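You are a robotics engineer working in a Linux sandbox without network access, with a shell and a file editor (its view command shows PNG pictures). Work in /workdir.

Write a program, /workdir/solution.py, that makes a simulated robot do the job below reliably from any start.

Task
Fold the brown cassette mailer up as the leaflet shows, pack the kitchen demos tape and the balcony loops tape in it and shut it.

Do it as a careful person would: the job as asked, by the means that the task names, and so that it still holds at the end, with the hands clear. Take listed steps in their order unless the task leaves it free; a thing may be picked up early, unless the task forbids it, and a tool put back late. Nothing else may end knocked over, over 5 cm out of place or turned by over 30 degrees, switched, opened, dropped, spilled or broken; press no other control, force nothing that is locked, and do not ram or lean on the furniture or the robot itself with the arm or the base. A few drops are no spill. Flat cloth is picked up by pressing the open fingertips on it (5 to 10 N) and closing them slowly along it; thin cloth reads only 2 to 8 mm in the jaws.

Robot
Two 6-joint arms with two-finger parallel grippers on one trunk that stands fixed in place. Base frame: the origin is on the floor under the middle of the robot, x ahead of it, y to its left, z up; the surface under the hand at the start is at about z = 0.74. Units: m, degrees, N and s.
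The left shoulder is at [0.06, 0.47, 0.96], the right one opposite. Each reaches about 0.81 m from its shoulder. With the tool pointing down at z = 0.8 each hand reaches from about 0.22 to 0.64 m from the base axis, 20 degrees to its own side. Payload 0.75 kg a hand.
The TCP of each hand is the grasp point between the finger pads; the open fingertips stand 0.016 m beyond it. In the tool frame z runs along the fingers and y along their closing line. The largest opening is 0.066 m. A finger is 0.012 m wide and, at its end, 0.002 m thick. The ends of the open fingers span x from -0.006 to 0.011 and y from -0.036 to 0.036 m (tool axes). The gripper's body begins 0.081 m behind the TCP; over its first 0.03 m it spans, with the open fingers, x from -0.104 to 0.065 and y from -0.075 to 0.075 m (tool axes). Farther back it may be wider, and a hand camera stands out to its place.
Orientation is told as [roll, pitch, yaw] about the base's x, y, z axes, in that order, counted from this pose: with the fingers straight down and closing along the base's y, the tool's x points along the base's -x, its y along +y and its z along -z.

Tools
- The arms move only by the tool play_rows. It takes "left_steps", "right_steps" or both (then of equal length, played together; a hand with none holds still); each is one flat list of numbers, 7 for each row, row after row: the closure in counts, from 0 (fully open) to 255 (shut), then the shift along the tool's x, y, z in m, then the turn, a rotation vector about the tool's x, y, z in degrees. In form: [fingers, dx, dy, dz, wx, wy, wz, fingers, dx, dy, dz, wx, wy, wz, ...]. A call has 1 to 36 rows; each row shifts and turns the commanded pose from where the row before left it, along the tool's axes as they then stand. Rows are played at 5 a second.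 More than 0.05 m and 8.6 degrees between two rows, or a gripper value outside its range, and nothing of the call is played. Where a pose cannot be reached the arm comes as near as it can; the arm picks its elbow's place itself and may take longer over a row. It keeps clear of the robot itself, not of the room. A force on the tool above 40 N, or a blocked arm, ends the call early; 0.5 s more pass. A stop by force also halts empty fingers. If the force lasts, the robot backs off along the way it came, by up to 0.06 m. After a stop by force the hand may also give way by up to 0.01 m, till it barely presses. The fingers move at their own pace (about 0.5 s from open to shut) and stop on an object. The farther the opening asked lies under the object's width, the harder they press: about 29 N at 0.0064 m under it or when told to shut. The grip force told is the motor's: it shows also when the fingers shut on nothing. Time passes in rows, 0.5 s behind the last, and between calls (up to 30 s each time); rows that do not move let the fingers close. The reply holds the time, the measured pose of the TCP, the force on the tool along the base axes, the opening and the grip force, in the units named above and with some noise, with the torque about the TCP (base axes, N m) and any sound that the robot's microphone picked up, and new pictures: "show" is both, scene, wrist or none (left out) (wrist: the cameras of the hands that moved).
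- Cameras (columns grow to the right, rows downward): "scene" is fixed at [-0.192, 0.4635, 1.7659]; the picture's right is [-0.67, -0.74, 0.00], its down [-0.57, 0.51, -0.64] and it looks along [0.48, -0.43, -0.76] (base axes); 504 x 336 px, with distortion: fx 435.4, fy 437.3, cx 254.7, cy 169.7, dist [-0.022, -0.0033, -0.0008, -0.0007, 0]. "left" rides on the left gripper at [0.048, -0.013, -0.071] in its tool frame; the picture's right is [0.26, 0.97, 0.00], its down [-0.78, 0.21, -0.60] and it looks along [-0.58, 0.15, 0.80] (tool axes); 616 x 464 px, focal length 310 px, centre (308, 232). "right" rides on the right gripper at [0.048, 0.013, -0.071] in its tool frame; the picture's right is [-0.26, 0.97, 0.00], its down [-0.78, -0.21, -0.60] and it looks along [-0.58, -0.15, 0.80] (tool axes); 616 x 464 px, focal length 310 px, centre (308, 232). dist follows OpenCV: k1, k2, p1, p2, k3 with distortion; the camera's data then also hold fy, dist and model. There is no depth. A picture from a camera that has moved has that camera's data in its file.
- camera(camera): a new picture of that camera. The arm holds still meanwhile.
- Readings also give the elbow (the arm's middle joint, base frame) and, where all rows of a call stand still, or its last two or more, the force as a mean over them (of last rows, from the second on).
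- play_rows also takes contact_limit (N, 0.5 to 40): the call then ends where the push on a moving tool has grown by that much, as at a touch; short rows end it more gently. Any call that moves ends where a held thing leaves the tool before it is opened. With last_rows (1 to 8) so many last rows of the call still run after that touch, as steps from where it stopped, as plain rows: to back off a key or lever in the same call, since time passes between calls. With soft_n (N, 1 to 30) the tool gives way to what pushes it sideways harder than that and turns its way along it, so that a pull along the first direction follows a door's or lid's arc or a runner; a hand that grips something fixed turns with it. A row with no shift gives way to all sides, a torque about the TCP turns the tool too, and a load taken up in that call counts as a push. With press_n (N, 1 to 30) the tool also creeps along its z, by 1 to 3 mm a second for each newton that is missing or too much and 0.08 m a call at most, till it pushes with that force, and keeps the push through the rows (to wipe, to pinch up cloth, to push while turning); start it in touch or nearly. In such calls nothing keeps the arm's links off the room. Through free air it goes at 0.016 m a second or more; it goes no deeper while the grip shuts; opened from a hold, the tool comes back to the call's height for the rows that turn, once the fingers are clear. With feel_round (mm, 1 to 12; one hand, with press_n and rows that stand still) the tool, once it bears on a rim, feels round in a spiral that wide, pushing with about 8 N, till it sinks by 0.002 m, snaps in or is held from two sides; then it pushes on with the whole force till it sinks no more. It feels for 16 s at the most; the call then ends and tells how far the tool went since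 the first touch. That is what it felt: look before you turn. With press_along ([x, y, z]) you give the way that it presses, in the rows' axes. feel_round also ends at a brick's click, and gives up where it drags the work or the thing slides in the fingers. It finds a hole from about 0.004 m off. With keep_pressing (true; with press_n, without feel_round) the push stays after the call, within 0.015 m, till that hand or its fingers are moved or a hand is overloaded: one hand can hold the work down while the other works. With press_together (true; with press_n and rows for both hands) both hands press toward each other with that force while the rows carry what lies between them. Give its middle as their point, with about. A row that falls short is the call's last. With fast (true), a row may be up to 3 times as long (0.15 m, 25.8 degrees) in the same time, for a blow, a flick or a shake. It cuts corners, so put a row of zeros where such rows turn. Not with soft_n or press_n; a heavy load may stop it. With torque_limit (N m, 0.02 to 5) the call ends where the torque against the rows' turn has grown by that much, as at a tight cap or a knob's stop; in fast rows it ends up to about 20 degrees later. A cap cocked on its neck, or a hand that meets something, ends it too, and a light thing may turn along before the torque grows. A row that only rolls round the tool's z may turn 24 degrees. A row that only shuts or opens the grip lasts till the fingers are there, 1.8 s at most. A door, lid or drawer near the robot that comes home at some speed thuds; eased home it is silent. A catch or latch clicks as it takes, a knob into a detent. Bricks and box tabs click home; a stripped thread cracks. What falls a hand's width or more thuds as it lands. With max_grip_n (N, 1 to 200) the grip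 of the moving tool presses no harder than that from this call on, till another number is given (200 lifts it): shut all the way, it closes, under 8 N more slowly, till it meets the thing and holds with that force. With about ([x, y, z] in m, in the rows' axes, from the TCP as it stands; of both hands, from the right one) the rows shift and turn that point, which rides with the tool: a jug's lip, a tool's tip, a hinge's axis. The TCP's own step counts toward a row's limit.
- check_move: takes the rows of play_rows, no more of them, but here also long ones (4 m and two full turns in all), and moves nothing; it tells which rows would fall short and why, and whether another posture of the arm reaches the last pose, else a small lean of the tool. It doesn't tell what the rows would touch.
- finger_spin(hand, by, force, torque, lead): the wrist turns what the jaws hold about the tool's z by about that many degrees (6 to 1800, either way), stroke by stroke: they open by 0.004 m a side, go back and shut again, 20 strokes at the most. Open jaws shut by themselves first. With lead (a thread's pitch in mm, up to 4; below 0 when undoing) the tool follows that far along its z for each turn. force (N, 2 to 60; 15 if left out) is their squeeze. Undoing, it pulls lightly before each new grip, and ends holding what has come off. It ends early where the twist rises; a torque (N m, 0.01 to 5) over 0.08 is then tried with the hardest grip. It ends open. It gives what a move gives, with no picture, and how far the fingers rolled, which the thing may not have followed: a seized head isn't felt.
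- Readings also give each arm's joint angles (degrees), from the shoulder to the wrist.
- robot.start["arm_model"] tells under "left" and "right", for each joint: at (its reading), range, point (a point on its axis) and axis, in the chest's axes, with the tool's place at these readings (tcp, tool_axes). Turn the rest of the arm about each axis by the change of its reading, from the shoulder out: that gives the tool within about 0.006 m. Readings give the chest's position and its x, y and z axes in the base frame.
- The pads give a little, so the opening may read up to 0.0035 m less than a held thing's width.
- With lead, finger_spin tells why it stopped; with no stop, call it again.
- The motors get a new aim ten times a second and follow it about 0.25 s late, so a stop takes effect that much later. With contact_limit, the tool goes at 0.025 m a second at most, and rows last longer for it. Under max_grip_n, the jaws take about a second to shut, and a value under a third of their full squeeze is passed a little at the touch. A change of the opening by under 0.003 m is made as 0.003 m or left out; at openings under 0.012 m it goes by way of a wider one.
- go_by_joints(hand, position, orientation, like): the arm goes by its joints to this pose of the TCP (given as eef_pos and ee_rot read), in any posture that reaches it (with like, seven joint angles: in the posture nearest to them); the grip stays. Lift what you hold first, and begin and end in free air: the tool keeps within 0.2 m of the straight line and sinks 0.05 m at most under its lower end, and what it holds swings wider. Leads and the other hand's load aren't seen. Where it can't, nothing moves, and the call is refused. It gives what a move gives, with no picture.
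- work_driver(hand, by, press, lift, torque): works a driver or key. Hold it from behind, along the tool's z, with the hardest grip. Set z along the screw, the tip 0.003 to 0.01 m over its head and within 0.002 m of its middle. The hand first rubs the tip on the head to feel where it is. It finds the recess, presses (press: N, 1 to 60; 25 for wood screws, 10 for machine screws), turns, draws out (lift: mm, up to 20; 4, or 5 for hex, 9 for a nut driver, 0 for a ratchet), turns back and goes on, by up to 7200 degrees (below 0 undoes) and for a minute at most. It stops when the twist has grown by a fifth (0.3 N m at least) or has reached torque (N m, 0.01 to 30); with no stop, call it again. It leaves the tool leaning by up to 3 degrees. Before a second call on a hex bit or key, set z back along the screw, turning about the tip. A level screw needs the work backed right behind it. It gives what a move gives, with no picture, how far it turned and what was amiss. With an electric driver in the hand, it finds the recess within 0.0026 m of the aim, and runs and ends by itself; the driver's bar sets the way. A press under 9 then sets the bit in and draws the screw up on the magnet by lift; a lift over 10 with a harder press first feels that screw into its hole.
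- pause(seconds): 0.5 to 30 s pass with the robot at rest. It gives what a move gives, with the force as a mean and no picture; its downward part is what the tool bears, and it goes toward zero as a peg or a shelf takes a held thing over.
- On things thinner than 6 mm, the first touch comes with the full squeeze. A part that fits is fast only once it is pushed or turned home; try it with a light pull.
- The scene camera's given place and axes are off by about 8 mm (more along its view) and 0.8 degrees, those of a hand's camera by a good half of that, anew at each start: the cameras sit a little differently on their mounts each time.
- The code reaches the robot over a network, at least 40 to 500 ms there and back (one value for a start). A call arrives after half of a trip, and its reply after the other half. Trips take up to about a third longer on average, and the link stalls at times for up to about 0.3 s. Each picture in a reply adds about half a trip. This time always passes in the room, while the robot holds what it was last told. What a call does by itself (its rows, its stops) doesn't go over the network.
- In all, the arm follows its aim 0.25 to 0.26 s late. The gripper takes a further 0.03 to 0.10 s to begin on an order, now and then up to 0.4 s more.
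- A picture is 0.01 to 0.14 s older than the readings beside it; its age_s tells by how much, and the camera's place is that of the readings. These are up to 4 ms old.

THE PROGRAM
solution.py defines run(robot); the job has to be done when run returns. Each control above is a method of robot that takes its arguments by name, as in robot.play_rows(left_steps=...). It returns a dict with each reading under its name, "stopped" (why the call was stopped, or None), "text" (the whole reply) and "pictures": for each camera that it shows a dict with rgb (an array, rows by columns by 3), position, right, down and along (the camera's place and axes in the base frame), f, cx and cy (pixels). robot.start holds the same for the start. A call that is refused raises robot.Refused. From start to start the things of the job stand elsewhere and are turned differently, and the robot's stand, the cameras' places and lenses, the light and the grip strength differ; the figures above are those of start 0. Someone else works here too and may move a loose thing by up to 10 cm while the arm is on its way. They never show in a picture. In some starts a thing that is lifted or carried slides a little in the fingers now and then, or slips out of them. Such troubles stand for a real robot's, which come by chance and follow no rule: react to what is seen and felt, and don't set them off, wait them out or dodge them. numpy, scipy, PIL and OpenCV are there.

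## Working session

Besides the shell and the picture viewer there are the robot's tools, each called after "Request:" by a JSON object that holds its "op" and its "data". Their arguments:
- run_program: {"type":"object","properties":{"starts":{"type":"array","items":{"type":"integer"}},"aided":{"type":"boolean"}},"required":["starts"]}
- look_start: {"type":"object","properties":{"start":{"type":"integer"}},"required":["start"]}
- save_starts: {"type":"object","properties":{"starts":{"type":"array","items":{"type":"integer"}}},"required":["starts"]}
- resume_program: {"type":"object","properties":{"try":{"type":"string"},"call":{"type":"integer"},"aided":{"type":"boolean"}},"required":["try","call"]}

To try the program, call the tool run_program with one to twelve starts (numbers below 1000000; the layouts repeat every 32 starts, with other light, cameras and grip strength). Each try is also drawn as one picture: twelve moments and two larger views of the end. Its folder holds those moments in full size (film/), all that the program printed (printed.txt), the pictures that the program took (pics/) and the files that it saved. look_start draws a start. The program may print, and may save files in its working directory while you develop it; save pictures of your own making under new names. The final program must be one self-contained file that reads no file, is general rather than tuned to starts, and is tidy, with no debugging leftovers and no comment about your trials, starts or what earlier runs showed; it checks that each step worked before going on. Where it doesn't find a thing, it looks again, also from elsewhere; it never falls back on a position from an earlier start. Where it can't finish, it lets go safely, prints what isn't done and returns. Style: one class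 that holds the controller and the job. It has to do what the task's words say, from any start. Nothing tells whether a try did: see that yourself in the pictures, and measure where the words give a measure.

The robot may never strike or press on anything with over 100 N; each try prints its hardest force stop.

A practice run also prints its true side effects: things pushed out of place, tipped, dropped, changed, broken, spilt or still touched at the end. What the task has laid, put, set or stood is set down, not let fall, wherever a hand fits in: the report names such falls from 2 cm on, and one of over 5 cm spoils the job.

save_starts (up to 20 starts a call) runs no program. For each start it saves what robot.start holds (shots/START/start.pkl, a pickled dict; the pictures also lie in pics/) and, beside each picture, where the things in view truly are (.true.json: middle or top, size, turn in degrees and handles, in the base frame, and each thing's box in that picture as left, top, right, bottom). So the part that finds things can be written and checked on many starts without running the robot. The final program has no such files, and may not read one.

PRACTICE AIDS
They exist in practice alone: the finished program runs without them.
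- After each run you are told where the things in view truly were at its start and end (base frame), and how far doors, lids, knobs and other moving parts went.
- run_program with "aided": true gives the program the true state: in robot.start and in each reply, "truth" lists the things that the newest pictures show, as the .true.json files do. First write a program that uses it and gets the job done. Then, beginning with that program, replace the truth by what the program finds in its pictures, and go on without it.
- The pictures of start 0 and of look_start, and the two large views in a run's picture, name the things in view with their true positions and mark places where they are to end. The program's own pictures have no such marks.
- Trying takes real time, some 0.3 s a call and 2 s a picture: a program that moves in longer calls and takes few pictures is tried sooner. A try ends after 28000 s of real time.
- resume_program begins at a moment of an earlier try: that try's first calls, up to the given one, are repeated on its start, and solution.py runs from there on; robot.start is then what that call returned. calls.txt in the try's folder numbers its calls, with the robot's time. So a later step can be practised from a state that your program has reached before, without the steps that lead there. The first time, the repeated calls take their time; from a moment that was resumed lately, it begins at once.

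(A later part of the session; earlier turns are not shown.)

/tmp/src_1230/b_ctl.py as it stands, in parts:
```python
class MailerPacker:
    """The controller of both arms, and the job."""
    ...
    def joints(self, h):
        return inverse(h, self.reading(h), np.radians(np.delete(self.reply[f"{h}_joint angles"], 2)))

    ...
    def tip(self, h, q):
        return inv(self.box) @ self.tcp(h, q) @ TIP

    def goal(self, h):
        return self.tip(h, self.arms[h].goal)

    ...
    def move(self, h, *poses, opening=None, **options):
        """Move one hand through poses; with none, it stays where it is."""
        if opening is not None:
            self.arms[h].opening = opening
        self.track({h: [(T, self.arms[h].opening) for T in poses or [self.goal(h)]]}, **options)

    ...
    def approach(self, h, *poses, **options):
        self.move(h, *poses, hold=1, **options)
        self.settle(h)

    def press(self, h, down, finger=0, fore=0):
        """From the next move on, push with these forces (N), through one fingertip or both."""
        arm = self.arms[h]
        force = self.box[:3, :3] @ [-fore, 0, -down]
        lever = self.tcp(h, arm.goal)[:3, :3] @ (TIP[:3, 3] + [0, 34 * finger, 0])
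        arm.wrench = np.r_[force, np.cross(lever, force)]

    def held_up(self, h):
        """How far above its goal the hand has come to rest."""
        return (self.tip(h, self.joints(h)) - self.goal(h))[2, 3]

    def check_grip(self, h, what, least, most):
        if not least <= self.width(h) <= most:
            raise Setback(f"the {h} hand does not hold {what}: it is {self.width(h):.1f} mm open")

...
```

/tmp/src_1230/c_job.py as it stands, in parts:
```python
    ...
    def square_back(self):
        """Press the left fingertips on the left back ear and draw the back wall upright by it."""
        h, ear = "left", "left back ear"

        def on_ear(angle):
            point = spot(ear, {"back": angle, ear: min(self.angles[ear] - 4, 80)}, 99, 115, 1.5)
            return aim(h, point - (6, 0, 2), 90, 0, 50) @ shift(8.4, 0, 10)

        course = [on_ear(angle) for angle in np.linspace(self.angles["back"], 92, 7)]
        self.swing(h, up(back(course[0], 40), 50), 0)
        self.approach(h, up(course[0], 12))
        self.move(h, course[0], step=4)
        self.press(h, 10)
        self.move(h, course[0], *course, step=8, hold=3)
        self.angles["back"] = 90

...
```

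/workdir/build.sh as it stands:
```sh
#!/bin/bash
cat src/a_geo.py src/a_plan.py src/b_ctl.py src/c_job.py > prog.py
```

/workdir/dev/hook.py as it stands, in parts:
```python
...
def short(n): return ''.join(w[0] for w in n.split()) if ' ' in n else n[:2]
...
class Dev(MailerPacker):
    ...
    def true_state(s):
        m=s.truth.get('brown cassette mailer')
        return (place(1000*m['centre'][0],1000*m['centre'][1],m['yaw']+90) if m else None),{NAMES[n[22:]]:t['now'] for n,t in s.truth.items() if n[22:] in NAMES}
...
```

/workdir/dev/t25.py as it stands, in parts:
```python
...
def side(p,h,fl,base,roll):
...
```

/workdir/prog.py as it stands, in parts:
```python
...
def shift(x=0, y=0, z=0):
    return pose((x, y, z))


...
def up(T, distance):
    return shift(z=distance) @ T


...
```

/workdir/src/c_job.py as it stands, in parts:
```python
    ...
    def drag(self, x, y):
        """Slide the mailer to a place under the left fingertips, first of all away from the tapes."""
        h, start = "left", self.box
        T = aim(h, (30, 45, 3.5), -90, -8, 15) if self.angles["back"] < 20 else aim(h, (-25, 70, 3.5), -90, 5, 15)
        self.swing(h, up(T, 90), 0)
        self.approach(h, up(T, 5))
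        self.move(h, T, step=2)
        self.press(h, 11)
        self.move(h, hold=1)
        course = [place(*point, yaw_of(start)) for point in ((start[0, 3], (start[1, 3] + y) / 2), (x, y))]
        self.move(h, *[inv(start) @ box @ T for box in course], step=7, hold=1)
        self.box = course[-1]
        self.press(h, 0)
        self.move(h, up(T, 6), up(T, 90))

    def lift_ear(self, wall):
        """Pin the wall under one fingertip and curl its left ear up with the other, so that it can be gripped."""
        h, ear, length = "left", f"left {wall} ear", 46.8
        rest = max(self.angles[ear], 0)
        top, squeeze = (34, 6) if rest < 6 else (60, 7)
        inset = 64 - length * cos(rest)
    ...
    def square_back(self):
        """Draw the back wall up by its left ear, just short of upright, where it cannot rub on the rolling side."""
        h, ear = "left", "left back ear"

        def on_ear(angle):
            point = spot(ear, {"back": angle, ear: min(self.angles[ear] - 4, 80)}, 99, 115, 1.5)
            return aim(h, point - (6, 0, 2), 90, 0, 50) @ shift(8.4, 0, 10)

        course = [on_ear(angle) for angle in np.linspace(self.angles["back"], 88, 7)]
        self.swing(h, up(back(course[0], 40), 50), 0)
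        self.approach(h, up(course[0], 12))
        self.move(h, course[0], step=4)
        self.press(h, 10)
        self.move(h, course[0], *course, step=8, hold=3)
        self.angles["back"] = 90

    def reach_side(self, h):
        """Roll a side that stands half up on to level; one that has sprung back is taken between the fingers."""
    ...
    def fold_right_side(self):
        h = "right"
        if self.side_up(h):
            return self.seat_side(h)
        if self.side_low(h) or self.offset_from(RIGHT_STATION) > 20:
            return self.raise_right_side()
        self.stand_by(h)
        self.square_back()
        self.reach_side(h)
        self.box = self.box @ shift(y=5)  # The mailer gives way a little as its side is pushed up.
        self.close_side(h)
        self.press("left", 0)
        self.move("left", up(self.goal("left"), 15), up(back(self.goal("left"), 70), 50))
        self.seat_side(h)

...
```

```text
start 77: the program ran to its end; ended at 925 s after 326 calls; force stops 0; side effects: none; picture: runs/107_start77/film.png
truly, at the start (base frame, m): brown cassette mailer middle [0.303, 0.15, 0.741], turned -94.0 degrees; kitchen demos tape middle [0.406, -0.125, 0.784], turned -75.0 degrees; brown cassette mailer inside top [0.307, 0.15, 0.743], turned -94.0 degrees; balcony loops tape middle [0.426, -0.202, 0.784], turned -75.0 degrees; brown cassette mailer left back ear middle [0.39, 0.248, 0.741], turned to 0.0 degrees (shut 90.0, open 0.0); tape stand middle [0.416, -0.164, 0.753], turned -75.0 degrees; brown cassette mailer left outer wall middle [0.31, 0.262, 0.741], turned to -0.0 degrees (shut 90.0, open 0.0); brown cassette mailer back wall middle [0.385, 0.145, 0.741], turned to -0.0 degrees (shut 90.0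, open 0.0); brown cassette mailer left wall top middle [0.312, 0.295, 0.741], turned to 0.0 degrees (shut 90.0, open 0.0); brown cassette mailer right inner wall middle [0.292, -0.026, 0.741], turned to 0.0 degrees (shut 90.0, open 0.0); brown cassette mailer left inner wall middle [0.314, 0.326, 0.741], turned to 0.0 degrees (shut 90.0, open 0.0); brown cassette mailer left lid wing middle [0.471, 0.233, 0.741], turned to 0.0 degrees (shut 90.0, open 0.0); brown cassette mailer left front ear middle [0.23, 0.258, 0.741], turned to -0.0 degrees (shut 90.0, open 0.0); brown cassette mailer right wall top middle [0.294, 0.005, 0.741], turned to 0.0 degrees (shut 90.0, open 0.0); brown cassette mailer lid middle [0.464, 0.14, 0.741], turned to -0.0 degrees (shut 90.0, open 0.0); brown cassette mailer front wall middle [0.222, 0.155, 0.741], turned to -0.0 degrees (shut 90.0, open 0.0)
truly, at the end (base frame, m): brown cassette mailer middle [0.323, 0.119, 0.741], turned -109.0 degrees; kitchen demos tape middle [0.406, -0.125, 0.784], turned -75.0 degrees; brown cassette mailer inside top [0.327, 0.118, 0.743], turned -109.0 degrees; balcony loops tape middle [0.426, -0.202, 0.784], turned -75.0 degrees; brown cassette mailer left lid wing middle [0.429, 0.181, 0.848], turned to 1.0 degrees (shut 90.0, open 0.0); brown cassette mailer left inner wall middle [0.381, 0.285, 0.753], turned to 0.5 degrees (shut 90.0, open 0.0); brown cassette mailer left wall top middle [0.371, 0.256, 0.749], turned to 0.5 degrees (shut 90.0, open 0.0); brown cassette mailer left front ear middle [0.319, 0.209, 0.772], turned to 81.6 degrees (shut 90.0, open 0.0); brown cassette mailer left back ear middle [0.39, 0.191, 0.773], turned to 63.8 degrees (shut 90.0, open 0.0); brown cassette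 mailer left outer wall middle [0.36, 0.225, 0.745], turned to 7.0 degrees (shut 90.0, open 0.0); brown cassette mailer right lid wing middle [0.368, 0.005, 0.847], turned to -1.2 degrees (shut 90.0, open 0.0); brown cassette mailer lid middle [0.398, 0.093, 0.847], turned to 0.5 degrees (shut 90.0, open 0.0); brown cassette mailer tuck flap middle [0.416, 0.087, 0.921], turned to -0.0 degrees (shut 90.0, open 0.0); brown cassette mailer right inner wall middle [0.293, 0.031, 0.803], turned to 67.7 degrees (shut 90.0, open 0.0); brown cassette mailer front wall middle [0.271, 0.137, 0.77], turned to 83.3 degrees (shut 90.0, open 0.0); brown cassette mailer right wall top middle [0.284, 0.006, 0.79], turned to 41.1 degrees (shut 90.0, open 0.0)
truly, parts that move: brown cassette mailer left back ear turns from 90 (shut) to 0 (open) degrees: 0 at the start, -18 to 135.8 on the way, 63.8 at the end; brown cassette mailer left outer wall turns from 90 (shut) to 0 (open) degrees: -0 at the start, -0 to 22.5 on the way, 7 at the end; brown cassette mailer back wall turns from 90 (shut) to 0 (open) degrees: -0 at the start, -0 to 132.8 on the way, 77.6 at the end; brown cassette mailer left wall top turns from 90 (shut) to 0 (open) degrees: 0 at the start, -0.1 to 7.7 on the way, 0.5 at the end; brown cassette mailer right inner wall turns from 90 (shut) to 0 (open) degrees: 0 at the start, 0 to 113.8 on the way, 67.7 at the end; brown cassette mailer left inner wall turns from 90 (shut) to 0 (open) degrees: 0 at the start, -0.1 to 3.8 on the way, 0.5 at the end; brown cassette mailer left lid wing turns from 90 (shut) to 0 (open) degrees: 0 at the start, 0 to 2.5 on the way, 1 at the end; brown cassette mailer left front ear turns from 90 (shut) to 0 (open) degrees: -0 at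 the start, -27.2 to 146.2 on the way, 81.6 at the end
1 setbacks; stopped by hook

start 104: the program ran to its end; ended at 939 s after 296 calls; force stops 1, the hardest at 40 N; side effects: none; picture: runs/107_start104/film.png
truly, at the start (base frame, m): brown cassette mailer middle [0.314, 0.056, 0.741], turned -91.0 degrees; kitchen demos tape middle [0.448, -0.232, 0.784], turned -106.0 degrees; brown cassette mailer inside top [0.318, 0.055, 0.743], turned -91.0 degrees; balcony loops tape middle [0.426, -0.309, 0.784], turned -106.0 degrees; brown cassette mailer back wall middle [0.395, 0.054, 0.741], turned to -0.0 degrees (shut 90.0, open 0.0); tape stand middle [0.437, -0.27, 0.753], turned -106.0 degrees; brown cassette mailer right back ear middle [0.391, -0.049, 0.741], turned to 0.0 degrees (shut 90.0, open 0.0); brown cassette mailer right outer wall middle [0.311, -0.057, 0.741], turned to -0.0 degrees (shut 90.0, open 0.0); brown cassette mailer left back ear middle [0.396, 0.156, 0.741], turned to 0.0 degrees (shut 90.0, open 0.0); brown cassette mailer lid middle [0.475, 0.052, 0.741], turned to -0.0 degrees (shut 90.0, open 0.0); brown cassette mailer front wall middle [0.232, 0.057, 0.741], turned to 0.0 degrees (shut 90.0, open 0.0); brown cassette mailer left outer wall middle [0.316, 0.168, 0.741], turned to -0.0 degrees (shut 90.0, open 0.0); brown cassette mailer right wall top middle [0.31, -0.089, 0.741], turned to 0.0 degrees (shut 90.0, open 0.0); brown cassette mailer right lid wing middle [0.473, -0.041, 0.741], turned to 0.0 degrees (shut 90.0, open 0.0); brown cassette mailer left lid wing middle [0.478, 0.145, 0.741], turned to 0.0 degrees (shut 90.0, open 0.0); brown cassette mailer right front ear middle [0.231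, -0.045, 0.741], turned to -0.0 degrees (shut 90.0, open 0.0)
truly, at the end (base frame, m): brown cassette mailer middle [0.344, 0.125, 0.741], turned -96.0 degrees; kitchen demos tape middle [0.448, -0.232, 0.784], turned -106.0 degrees; brown cassette mailer inside top [0.348, 0.124, 0.743], turned -96.0 degrees; balcony loops tape middle [0.426, -0.309, 0.784], turned -106.0 degrees; brown cassette mailer tuck flap middle [0.394, 0.119, 0.927], turned to -0.0 degrees (shut 90.0, open 0.0); brown cassette mailer right lid wing middle [0.386, 0.027, 0.851], turned to -1.3 degrees (shut 90.0, open 0.0); brown cassette mailer left lid wing middle [0.404, 0.212, 0.851], turned to 0.2 degrees (shut 90.0, open 0.0); brown cassette mailer lid middle [0.395, 0.119, 0.85], turned to -0.2 degrees (shut 90.0, open 0.0); brown cassette mailer right wall top middle [0.336, 0.045, 0.799], turned to 91.3 degrees (shut 90.0, open 0.0); brown cassette mailer left front ear middle [0.322, 0.209, 0.77], turned to 86.4 degrees (shut 90.0, open 0.0); brown cassette mailer right outer wall middle [0.336, 0.041, 0.771], turned to 89.5 degrees (shut 90.0, open 0.0); brown cassette mailer right inner wall middle [0.336, 0.049, 0.771], turned to 88.0 degrees (shut 90.0, open 0.0); brown cassette mailer left back ear middle [0.386, 0.213, 0.769], turned to 58.5 degrees (shut 90.0, open 0.0); brown cassette mailer right front ear middle [0.306, 0.048, 0.77], turned to 89.4 degrees (shut 90.0, open 0.0); brown cassette mailer left inner wall middle [0.362, 0.3, 0.749], turned to 0.6 degrees (shut 90.0, open 0.0); brown cassette mailer left wall top middle [0.359, 0.269, 0.746], turned to 0.6 degrees (shut 90.0, open 0.0)
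truly, parts that move: brown cassette mailer back wall turns from 90 (shut) to 0 (open) degrees: -0 at the start, -0 to 132.5 on the way, 90.8 at the end; brown cassette mailer right back ear turns from 90 (shut) to 0 (open) degrees: 0 at the start, -1 to 133.3 on the way, 89.5 at the end; brown cassette mailer right outer wall turns from 90 (shut) to 0 (open) degrees: -0 at the start, -1.9 to 90.5 on the way, 89.5 at the end; brown cassette mailer left back ear turns from 90 (shut) to 0 (open) degrees: 0 at the start, -21.7 to 132.5 on the way, 58.5 at the end; brown cassette mailer lid turns from 90 (shut) to 0 (open) degrees: -0 at the start, -0.2 to 0.2 on the way, -0.2 at the end; brown cassette mailer front wall turns from 90 (shut) to 0 (open) degrees: 0 at the start, 0 to 143 on the way, 88 at the end; brown cassette mailer left outer wall turns from 90 (shut) to 0 (open) degrees: -0 at the start, -0 to 23.8 on the way, 4.2 at the end; brown cassette mailer right wall top turns from 90 (shut) to 0 (open) degrees: 0 at the start, -0.1 to 98.7 on the way, 91.3 at the end
1 setbacks; stopped by hook
```

```bash
cd /workdir; for d in runs/107_start*; do echo -n "$d "; grep -E "squared|^[0-9]+ (roll|clos).*ro=|click|Setback|STOP|close_side calls" $d/log.txt | sed -E 's/F \[[^]]*\]//; s/ g[0-9]+//; s/ fr=[0-9.]+//; s/lbe.*//; s/the held thing.*//' | cut -c1-110 | tr '\n' '|' | sed -E 's/tip|ro=[0-9.]+|roll|clos | z[0-9]+|held up [-0-9.]+//g; s/ +/ /g'; echo; done | cut -c1-520; grep -A45 squared runs/107_start77/log.txt | cut -c1-150
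```

```text
runs/107_start104  87 STOP stopped in row 11 (left hand): the force on the tool passed its limit at 40 N (t|Setback: stopped in row 11 (left hand): the force on the tool passed its limit at 40 N (the readings are from | squared ba=92 |271 w62.8 [ -8.3 -55.2 59.8] dy 4 rt=66.8 ri=16.7|272 w49.1 [ -5. -56.5 33.3] dy 11 rt=97.9 ri=21.7 ba=90.6|273 w41.8 [ -5.6 -64.9 19.1] dy 11 rt=98.7 ri=47.4 ba=90.9|274 w27.9 [ -8. -71.1 1.8] dy 5 rt=97.2 ri=63.3 ba=89.2|275 w8.4 [ -6.2 -81.8 3.4] dy 4 rt=70.1 ri=110.0 ba=90.1| 279 
runs/107_start113  squared ba=91 |286 w63.0 [ -7.4 -56.2 62. ] dy 0 rt=68.4 ri=14.0|287 w48.6 [ -4.5 -57. 34.7] dy 6 rt=98.5 ri=19.7 ba=89.8|288 w41.1 [ -5.3 -65. 21.7] dy 8 rt=99.0 ri=45.3 ba=89.9| 289 STOP stopped in row 6 (right hand): |290 w27.4 [ -6.7 -74.3 3.3] dy 0 rt=78.5 ri=83.0 ba=89.3|291 w8.3 [ -4.6 -77.5 8.8] dy 5 rt=69.7 ri=110.4 ba=86.4| 295 heard click, click| close_side calls 13|
runs/107_start116  squared ba=92 |276 w62.6 [ -6. -52.8 61.5] dy 6 rt=70.0 ri=12.4|277 w49.0 [ -3.5 -53.2 33.9] dy 13 rt=74.9 ri=47.8 ba=91.4|278 w40.7 [ -5.1 -62.2 20.1] dy 13 rt=76.2 ri=71.8 ba=91.4|279 w28.1 [ -8. -69.6 1.7] dy 13 rt=76.5 ri=92.5 ba=91.3|280 w7.9 [ -6.2 -79.3 2.3] dy 5 rt=69.2 ri=110.9 ba=91.4| 296 heard click, click| close_side calls 24|
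runs/107_start118  squared ba=92 |264 w63.0 [ -7.7 -55.2 59.5] dy 0 rt=73.5 ri=12.5|265 w49.4 [ -5.7 -55.7 34.2] dy 10 rt=74.5 ri=48.6|266 w40.8 [ -6.4 -64.4 18.5] dy 10 rt=75.0 ri=74.3 ba=91.4|267 w27.2 [ -7.8 -70.9 2.3] dy 9 rt=75.2 ri=92.2 ba=91.4|268 w8.4 [ -6.2 -81.5 2.8] dy 2 rt=69.4 ri=110.7| 302 heard click, click| close_side calls 42|
runs/107_start119  squared ba=91 |280 w63.2 [ -6.7 -52.5 62.9] dy 18 rt=65.0 ri=11.2 ba=80.9|281 w50.0 [ -4.2 -55. 35.3] dy 16 rt=72.0 ri=51.3 ba=81.5|282 w40.0 [ -5.4 -64.3 20.4] dy 9 rt=75.5 ri=69.7 ba=82.1| 283 STOP stopped in row 6 (right hand): |284 w27.2 [ -6.5 -72.1 2. ] dy 7 rt=79.9 ri=84.2 ba=82.4|285 w8.8 [ -5.5 -81.6 4.4] dy 4 rt=70.0 ri=110.0 ba=82.3| 320 heard click, click| close_side calls 43|
runs/107_start120  squared ba=92 |281 w62.8 [ -5.9 -52.9 64.3] dy 7 rt=65.7 ri=13.3|282 w48.4 [ -3.2 -54.2 37.1] dy 11 rt=70.2 ri=49.7|283 w41.0 [ -4.7 -63.1 21.6] dy 12 rt=71.0 ri=76.0 ba=91.4|284 w27.7 [ -7. -71.2 2.8] dy 11 rt=72.8 ri=96.2 ba=91.4|285 w8.6 [ -6.1 -81.8 6.1] dy 3 rt=68.3 ri=111.7 ba=91.5| 319 heard click, click| close_side calls 42|
runs/107_start125  squared ba=91 |287 w62.9 [ -7.3 -54.7 60.8] dy 2 rt=68.8 ri=14.3|288 w49.0 [ -4.6 -55.5 35.5] dy 11 rt=99.3 ri=18.1 ba=87.7|289 w41.1 [ -5.3 -65.3 20.7] dy 10 rt=99.3 ri=45.5 ba=87.9| 290 STOP stopped in row 6 (right hand): |291 w25.8 [ -6.3 -71. 3.2] dy 6 rt=91.5 ri=71.6 ba=88.0|292 w8.2 [ -5.6 -81.8 4.1] dy 3 rt=71.8 ri=108.4 ba=86.9| 296 heard click, click| close_side calls 13|
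runs/107_start69  squared ba=92 |279 w62.9 [ -6.3 -53.9 62.5] dy 3 rt=66.3 ri=15.3|280 w49.1 [ -4.2 -53.7 36.2] dy 11 rt=97.9 ri=18.9|281 w41.4 [ -4.3 -61.4 22.4] dy 12 rt=98.8 ri=44.5 ba=89.4| 282 STOP stopped in row 6 (right hand): |283 w27.4 [ -5.7 -70.5 2.7] dy 5 rt=89.0 ri=72.9 ba=89.2|284 w8.5 [ -6.4 -80.8 3.5] dy 3 rt=71.4 ri=108.7 ba=82.2| 288 heard click, click| close_side calls 13|
runs/107_start70  squared ba=91 |284 w60.7 [ -6.1 -53.8 63.5] dy 17 rt=65.5 ri=10.1 ba=83.7|285 w49.0 [ -3. -54.3 36.8] dy 16 rt=93.1 ri=26.9 ba=84.2|286 w41.3 [ -4.5 -63.2 22. ] dy 12 rt=95.3 ri=50.9 ba=84.9| 287 STOP stopped in row 7 (right hand): |288 w26.8 [ -4.9 -72.8 2.4] dy 7 rt=83.4 ri=82.9 ba=82.6|289 w8.4 [ -5.7 -81.9 4. ] dy 2 rt=71.2 ri=109.0 ba=81.9| 293 heard click, click| close_side calls 13|
runs/107_start74  squared ba=92 |285 w60.5 [ -6.6 -55.5 61.7] dy 3 rt=66.4 ri=15.5|286 w49.1 [ -2.3 -55.9 34.7] dy 10 rt=96.8 ri=21.4 ba=90.8|287 w42.5 [ -3.9 -63. 21.6] dy 11 rt=98.3 ri=43.8 ba=91.1|288 w28.1 [ -7.4 -72.4 2.7] dy 3 rt=97.2 ri=63.4|289 w8.6 [ -4.5 -80.4 4.4] dy 4 rt=70.4 ri=109.7| 293 heard click, click| close_side calls 12|
runs/107_start75  squared ba=89 |259 w60.5 [ -7.4 -54.2 61.9] dy 19 rt=58.6 ri=19.1 ba=79.5|260 w49.6 [ -5.4 -55.7 33.2] dy 18 rt=75.5 ri=53.0 ba=80.3|261 w40.1 [ -6.8 -64.5 19.4] dy 7 rt=76.5 ri=68.5 ba=80.6| 262 STOP stopped in row 6 (right hand): |263 w25.5 [ -8.1 -72.3 1.6] dy 5 rt=74.6 ri=88.7 ba=80.8|264 w8.3 [ -5. -80.6 6.3] dy 4 rt=70.7 ri=109.4 ba=81.2| 304 heard click, click| close_side calls 49|
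runs/107_start77  squared ba=92 |266 w62.7 [ -6.4 -56.1 59.3] dy 5 rt=67.4 ri=17.3|267 w49.1 [ -3. -56.1 33.2] dy 10 rt=70.3 ri=54.1 ba=91.5|268 w41.0 [ -4.2 -65.2 18.2] dy 10 rt=71.2 ri=78.8 ba=91.4|269 w27.7 [ -6.5 -71.2 2.8] dy 10 rt=72.3 ri=94.6 ba=91.4|270 w8.5 [ -5.2 -81.2 3. ] dy 3 rt=69.3 ri=110.8| Setback: the right inner wall did not click home|
  squared fr=85 ba=92 lbe=79 lfe=87
266 roll w62.7 g0 tip [ -6.4 -56.1  59.3] F [-4. -9.  2.] dy 5 z0 ro=90.3 rt=67.4 ri=17.3 fr=85.1
267 roll w49.1 g1 tip [ -3.  -56.1  33.2] F [ -3. -10.   3.] dy 10 z0 ro=89.9 rt=70.3 ri=54.1 ba=91.5 fr=85.1
268 roll w41.0 g1 tip [ -4.2 -65.2  18.2] F [-3. -8.  2.] dy 10 z0 ro=89.6 rt=71.2 ri=78.8 ba=91.4 fr=85.1
269 clos w27.7 g1 tip [ -6.5 -71.2   2.8] F [ 3. 12.  4.] dy 10 z0 ro=88.9 rt=72.3 ri=94.6 ba=91.4 fr=85.1
270 clos w8.5 g16 tip [ -5.2 -81.2   3. ] F [-3. -6.  1.] dy 3 z1 ro=90.0 rt=69.3 ri=110.8 fr=85.1
273 move w11.1 g15 tip [ -4.1 -82.7  33.6] F [ 1. -1. -6.] dy -1 z17 ro=89.9 rt=68.2 ri=110.8 ba=91.1 fr=85.0
274 move w8.6 g18 tip [ -9.3 -94.    2.5] F [-1.  1. 32.] dy -9 z0 ro=90.3 rt=70.2 ri=109.8 fr=85.0
  held up -1.5279 move w11.1 g16 tip [ -5.4 -83.5  33.3] F [ 1. -1.  0.] dy -2 z17 ro=90.0 rt=66.8 ri=112.0 ba=90.2 fr=85.0
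280 move w8.5 g18 tip [-12.3 -95.3   4.8] F [ 2. 13. 18.] dy -10 z0 ro=90.0 rt=69.5 ri=110.5 fr=85.0
  held up 0.8285 move w10.1 g14 tip [ -6.4 -80.9  34.1] F [ 2.  1. -0.] dy 1 z17 ro=90.1 rt=66.0 ri=113.6 ba=89.9 fr=85.0
286 move w8.5 g15 tip [ -11.9 -100.2    7.2] F [ 4. 15. 16.] dy -15 z1 ro=90.0 rt=68.7 ri=111.3 fr=85.0
  held up 3.2291 move w10.3 g19 tip [ -5.4 -83.1  34. ] F [ 0. -1. -6.] dy -2 z15 ro=90.0 rt=66.9 ri=112.6 ba=89.3 fr=85.0
292 move w8.5 g20 tip [-11.8 -93.6   6.2] F [-3.  1. 27.] dy -9 z0 ro=90.0 rt=70.8 ri=109.3 fr=85.0
  held up 2.2297 move w10.1 g16 tip [ -5.6 -82.9  36.2] F [-2. -5. -1.] dy -1 z17 ro=90.0 rt=66.5 ri=113.2 ba=89.8 fr=84.9
298 move w8.5 g17 tip [-10.3 -92.2   2.8] F [-3.  1. 27.] dy -7 z0 ro=90.0 rt=69.9 ri=110.2 fr=84.9
  held up -1.2303 move w10.7 g16 tip [ -5.2 -82.3  33.6] F [4. 7. 1.] dy 0 z18 ro=90.0 rt=66.9 ri=112.4 ba=89.5 fr=84.9
304 move w8.3 g24 tip [-12.4 -95.8   5. ] F [ 3. 14. 17.] dy -10 z0 ro=90.0 rt=68.3 ri=111.7 fr=84.9
  held up 1.0309 move w10.4 g15 tip [ -5.8 -81.5  34.2] F [5. 9. 0.] dy 0 z16 ro=90.1 rt=65.6 ri=113.8 ba=89.4 fr=84.9
310 move w8.5 g15 tip [-11.6 -98.8   7.2] F [ 3. 14. 16.] dy -13 z1 ro=90.0 rt=68.5 ri=111.5 fr=84.9
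  held up 3.2315 move w9.5 g19 tip [ -5.2 -81.2  34.2] F [-0. -4. -0.] dy 1 z16 ro=90.1 rt=66.8 ri=113.1 ba=89.5 fr=84.9
316 move w8.5 g18 tip [-11.3 -92.2   4.7] F [-0.  4. 23.] dy -7 z0 ro=90.0 rt=71.4 ri=108.7 fr=84.9
  held up 0.7Setback: the right inner wall did not click home
stopped by hook
```

```bash
cd /workdir; python3 - <<'E'
p='src/c_job.py';s=open(p).read()
s=s.replace('''"""Draw the back wall up by its left ear, just short of upright, where it cannot rub on the rolling side."""''','''"""Press the left fingertips on the left back ear and draw the back wall upright by it."""''')
s=s.replace('np.linspace(self.angles["back"], 88, 7)','np.linspace(self.angles["back"], 90, 7)')
s=s.replace('''        self.press(h, 10)
        self.move(h, course[0], *course, step=8, hold=3)
        self.angles["back"] = 90
''','''        self.press(h, 11)
        self.move(h, course[0], *course, step=8, hold=3)
        self.bear_down(h)
        self.angles["back"] = 90

    def ease_back(self):
        """Let the back wall lean out a little from its stop, where it would catch the top of the rolling side."""
        h = "left"
        self.bear_down(h)
        T = shift(3, 0, 3) @ self.tip(h, self.joints(h))
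        self.press(h, 4)
        self.approach(h, T)
''')
s=s.replace('''        self.reach_side(h)
        self.box = self.box @ shift(y=5)''','''        self.reach_side(h)
        self.ease_back()
        self.box = self.box @ shift(y=5)''')
open(p,'w').write(s)
p='src/b_ctl.py';s=open(p).read()
s=s.replace('''    def check_grip(''','''    def bear_down(self, h):
        """Follow a pressing hand down for as long as it sinks below its goal."""
        for _ in range(3):
            height = self.held_up(h)
            if height > -.7:
                return
            self.move(h, up(self.goal(h), height), hold=2)

    def check_grip(''')
open(p,'w').write(s)
E
cat >> /tmp/x.py <<'E'
def ease_back(s):
    h='left';a=s.tip(h,s.joints(h))[:3,3];n=s.n
    MailerPacker.ease_back(s);b=s.tip(h,s.joints(h))[:3,3];s.truth={};s.move('right',hold=1,show='both');B,A=s.true_state()
    print('  eased',s.n-n,a,b-a,*[f'{short(k)}={A[k]:.1f}' for k in('back','left back ear','right top') if k in A])
Dev.ease_back=ease_back
E
./dv.sh None 60 "" /tmp/x.py; grep -B3 -A4 "87 STOP" runs/107_start104/log.txt | cut -c1-260; sed -n '78,88p' runs/107_start104/calls.txt | tr '\n' ' '
```

```text
52 t129 box 312,58,-1 e[-1.6  2.4  0. ] q0.97 c0 
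63 t153 box 311,195,-3 e[-3.3  3.7  0.3] q0.97 c0 ba=-0/0 lbe=-0/0
80 t189 box 310,194,-3 e[-3.   3.2  0.4] q0.96 c0 ba=-0/-0 lbe=11/12
  87 STOP stopped in row 11 (left hand): the force on the tool passed its limit at 40 N (t
Setback: stopped in row 11 (left hand): the force on the tool passed its limit at 40 N (the readings are from after the stop); the commanded pose is now the measured one
96 t224 box 309,176,-3 e[-3.5  2.7 -0.1] q0.94 c0 ba=-0 lbe=29/30
107 t244 box 312,208,-4 e[-3.7  2.9  0.5] q0.95 c0 ba=-0/0 lbe=29/30
126 t324 box 421,219,-11 e[-3.9  3.3  0.1] q0.93 c0 ba=77/76 lbe=-3/-3
78 185.8 s play_rows 79 187.2 s play_rows 80 188.8 s play_rows 81 193.2 s play_rows 82 195.0 s play_rows 83 196.3 s play_rows 84 197.7 s play_rows 85 199.0 s play_rows 86 205.3 s play_rows 87 209.0 s play_rows 88 210.5 s play_rows 
```

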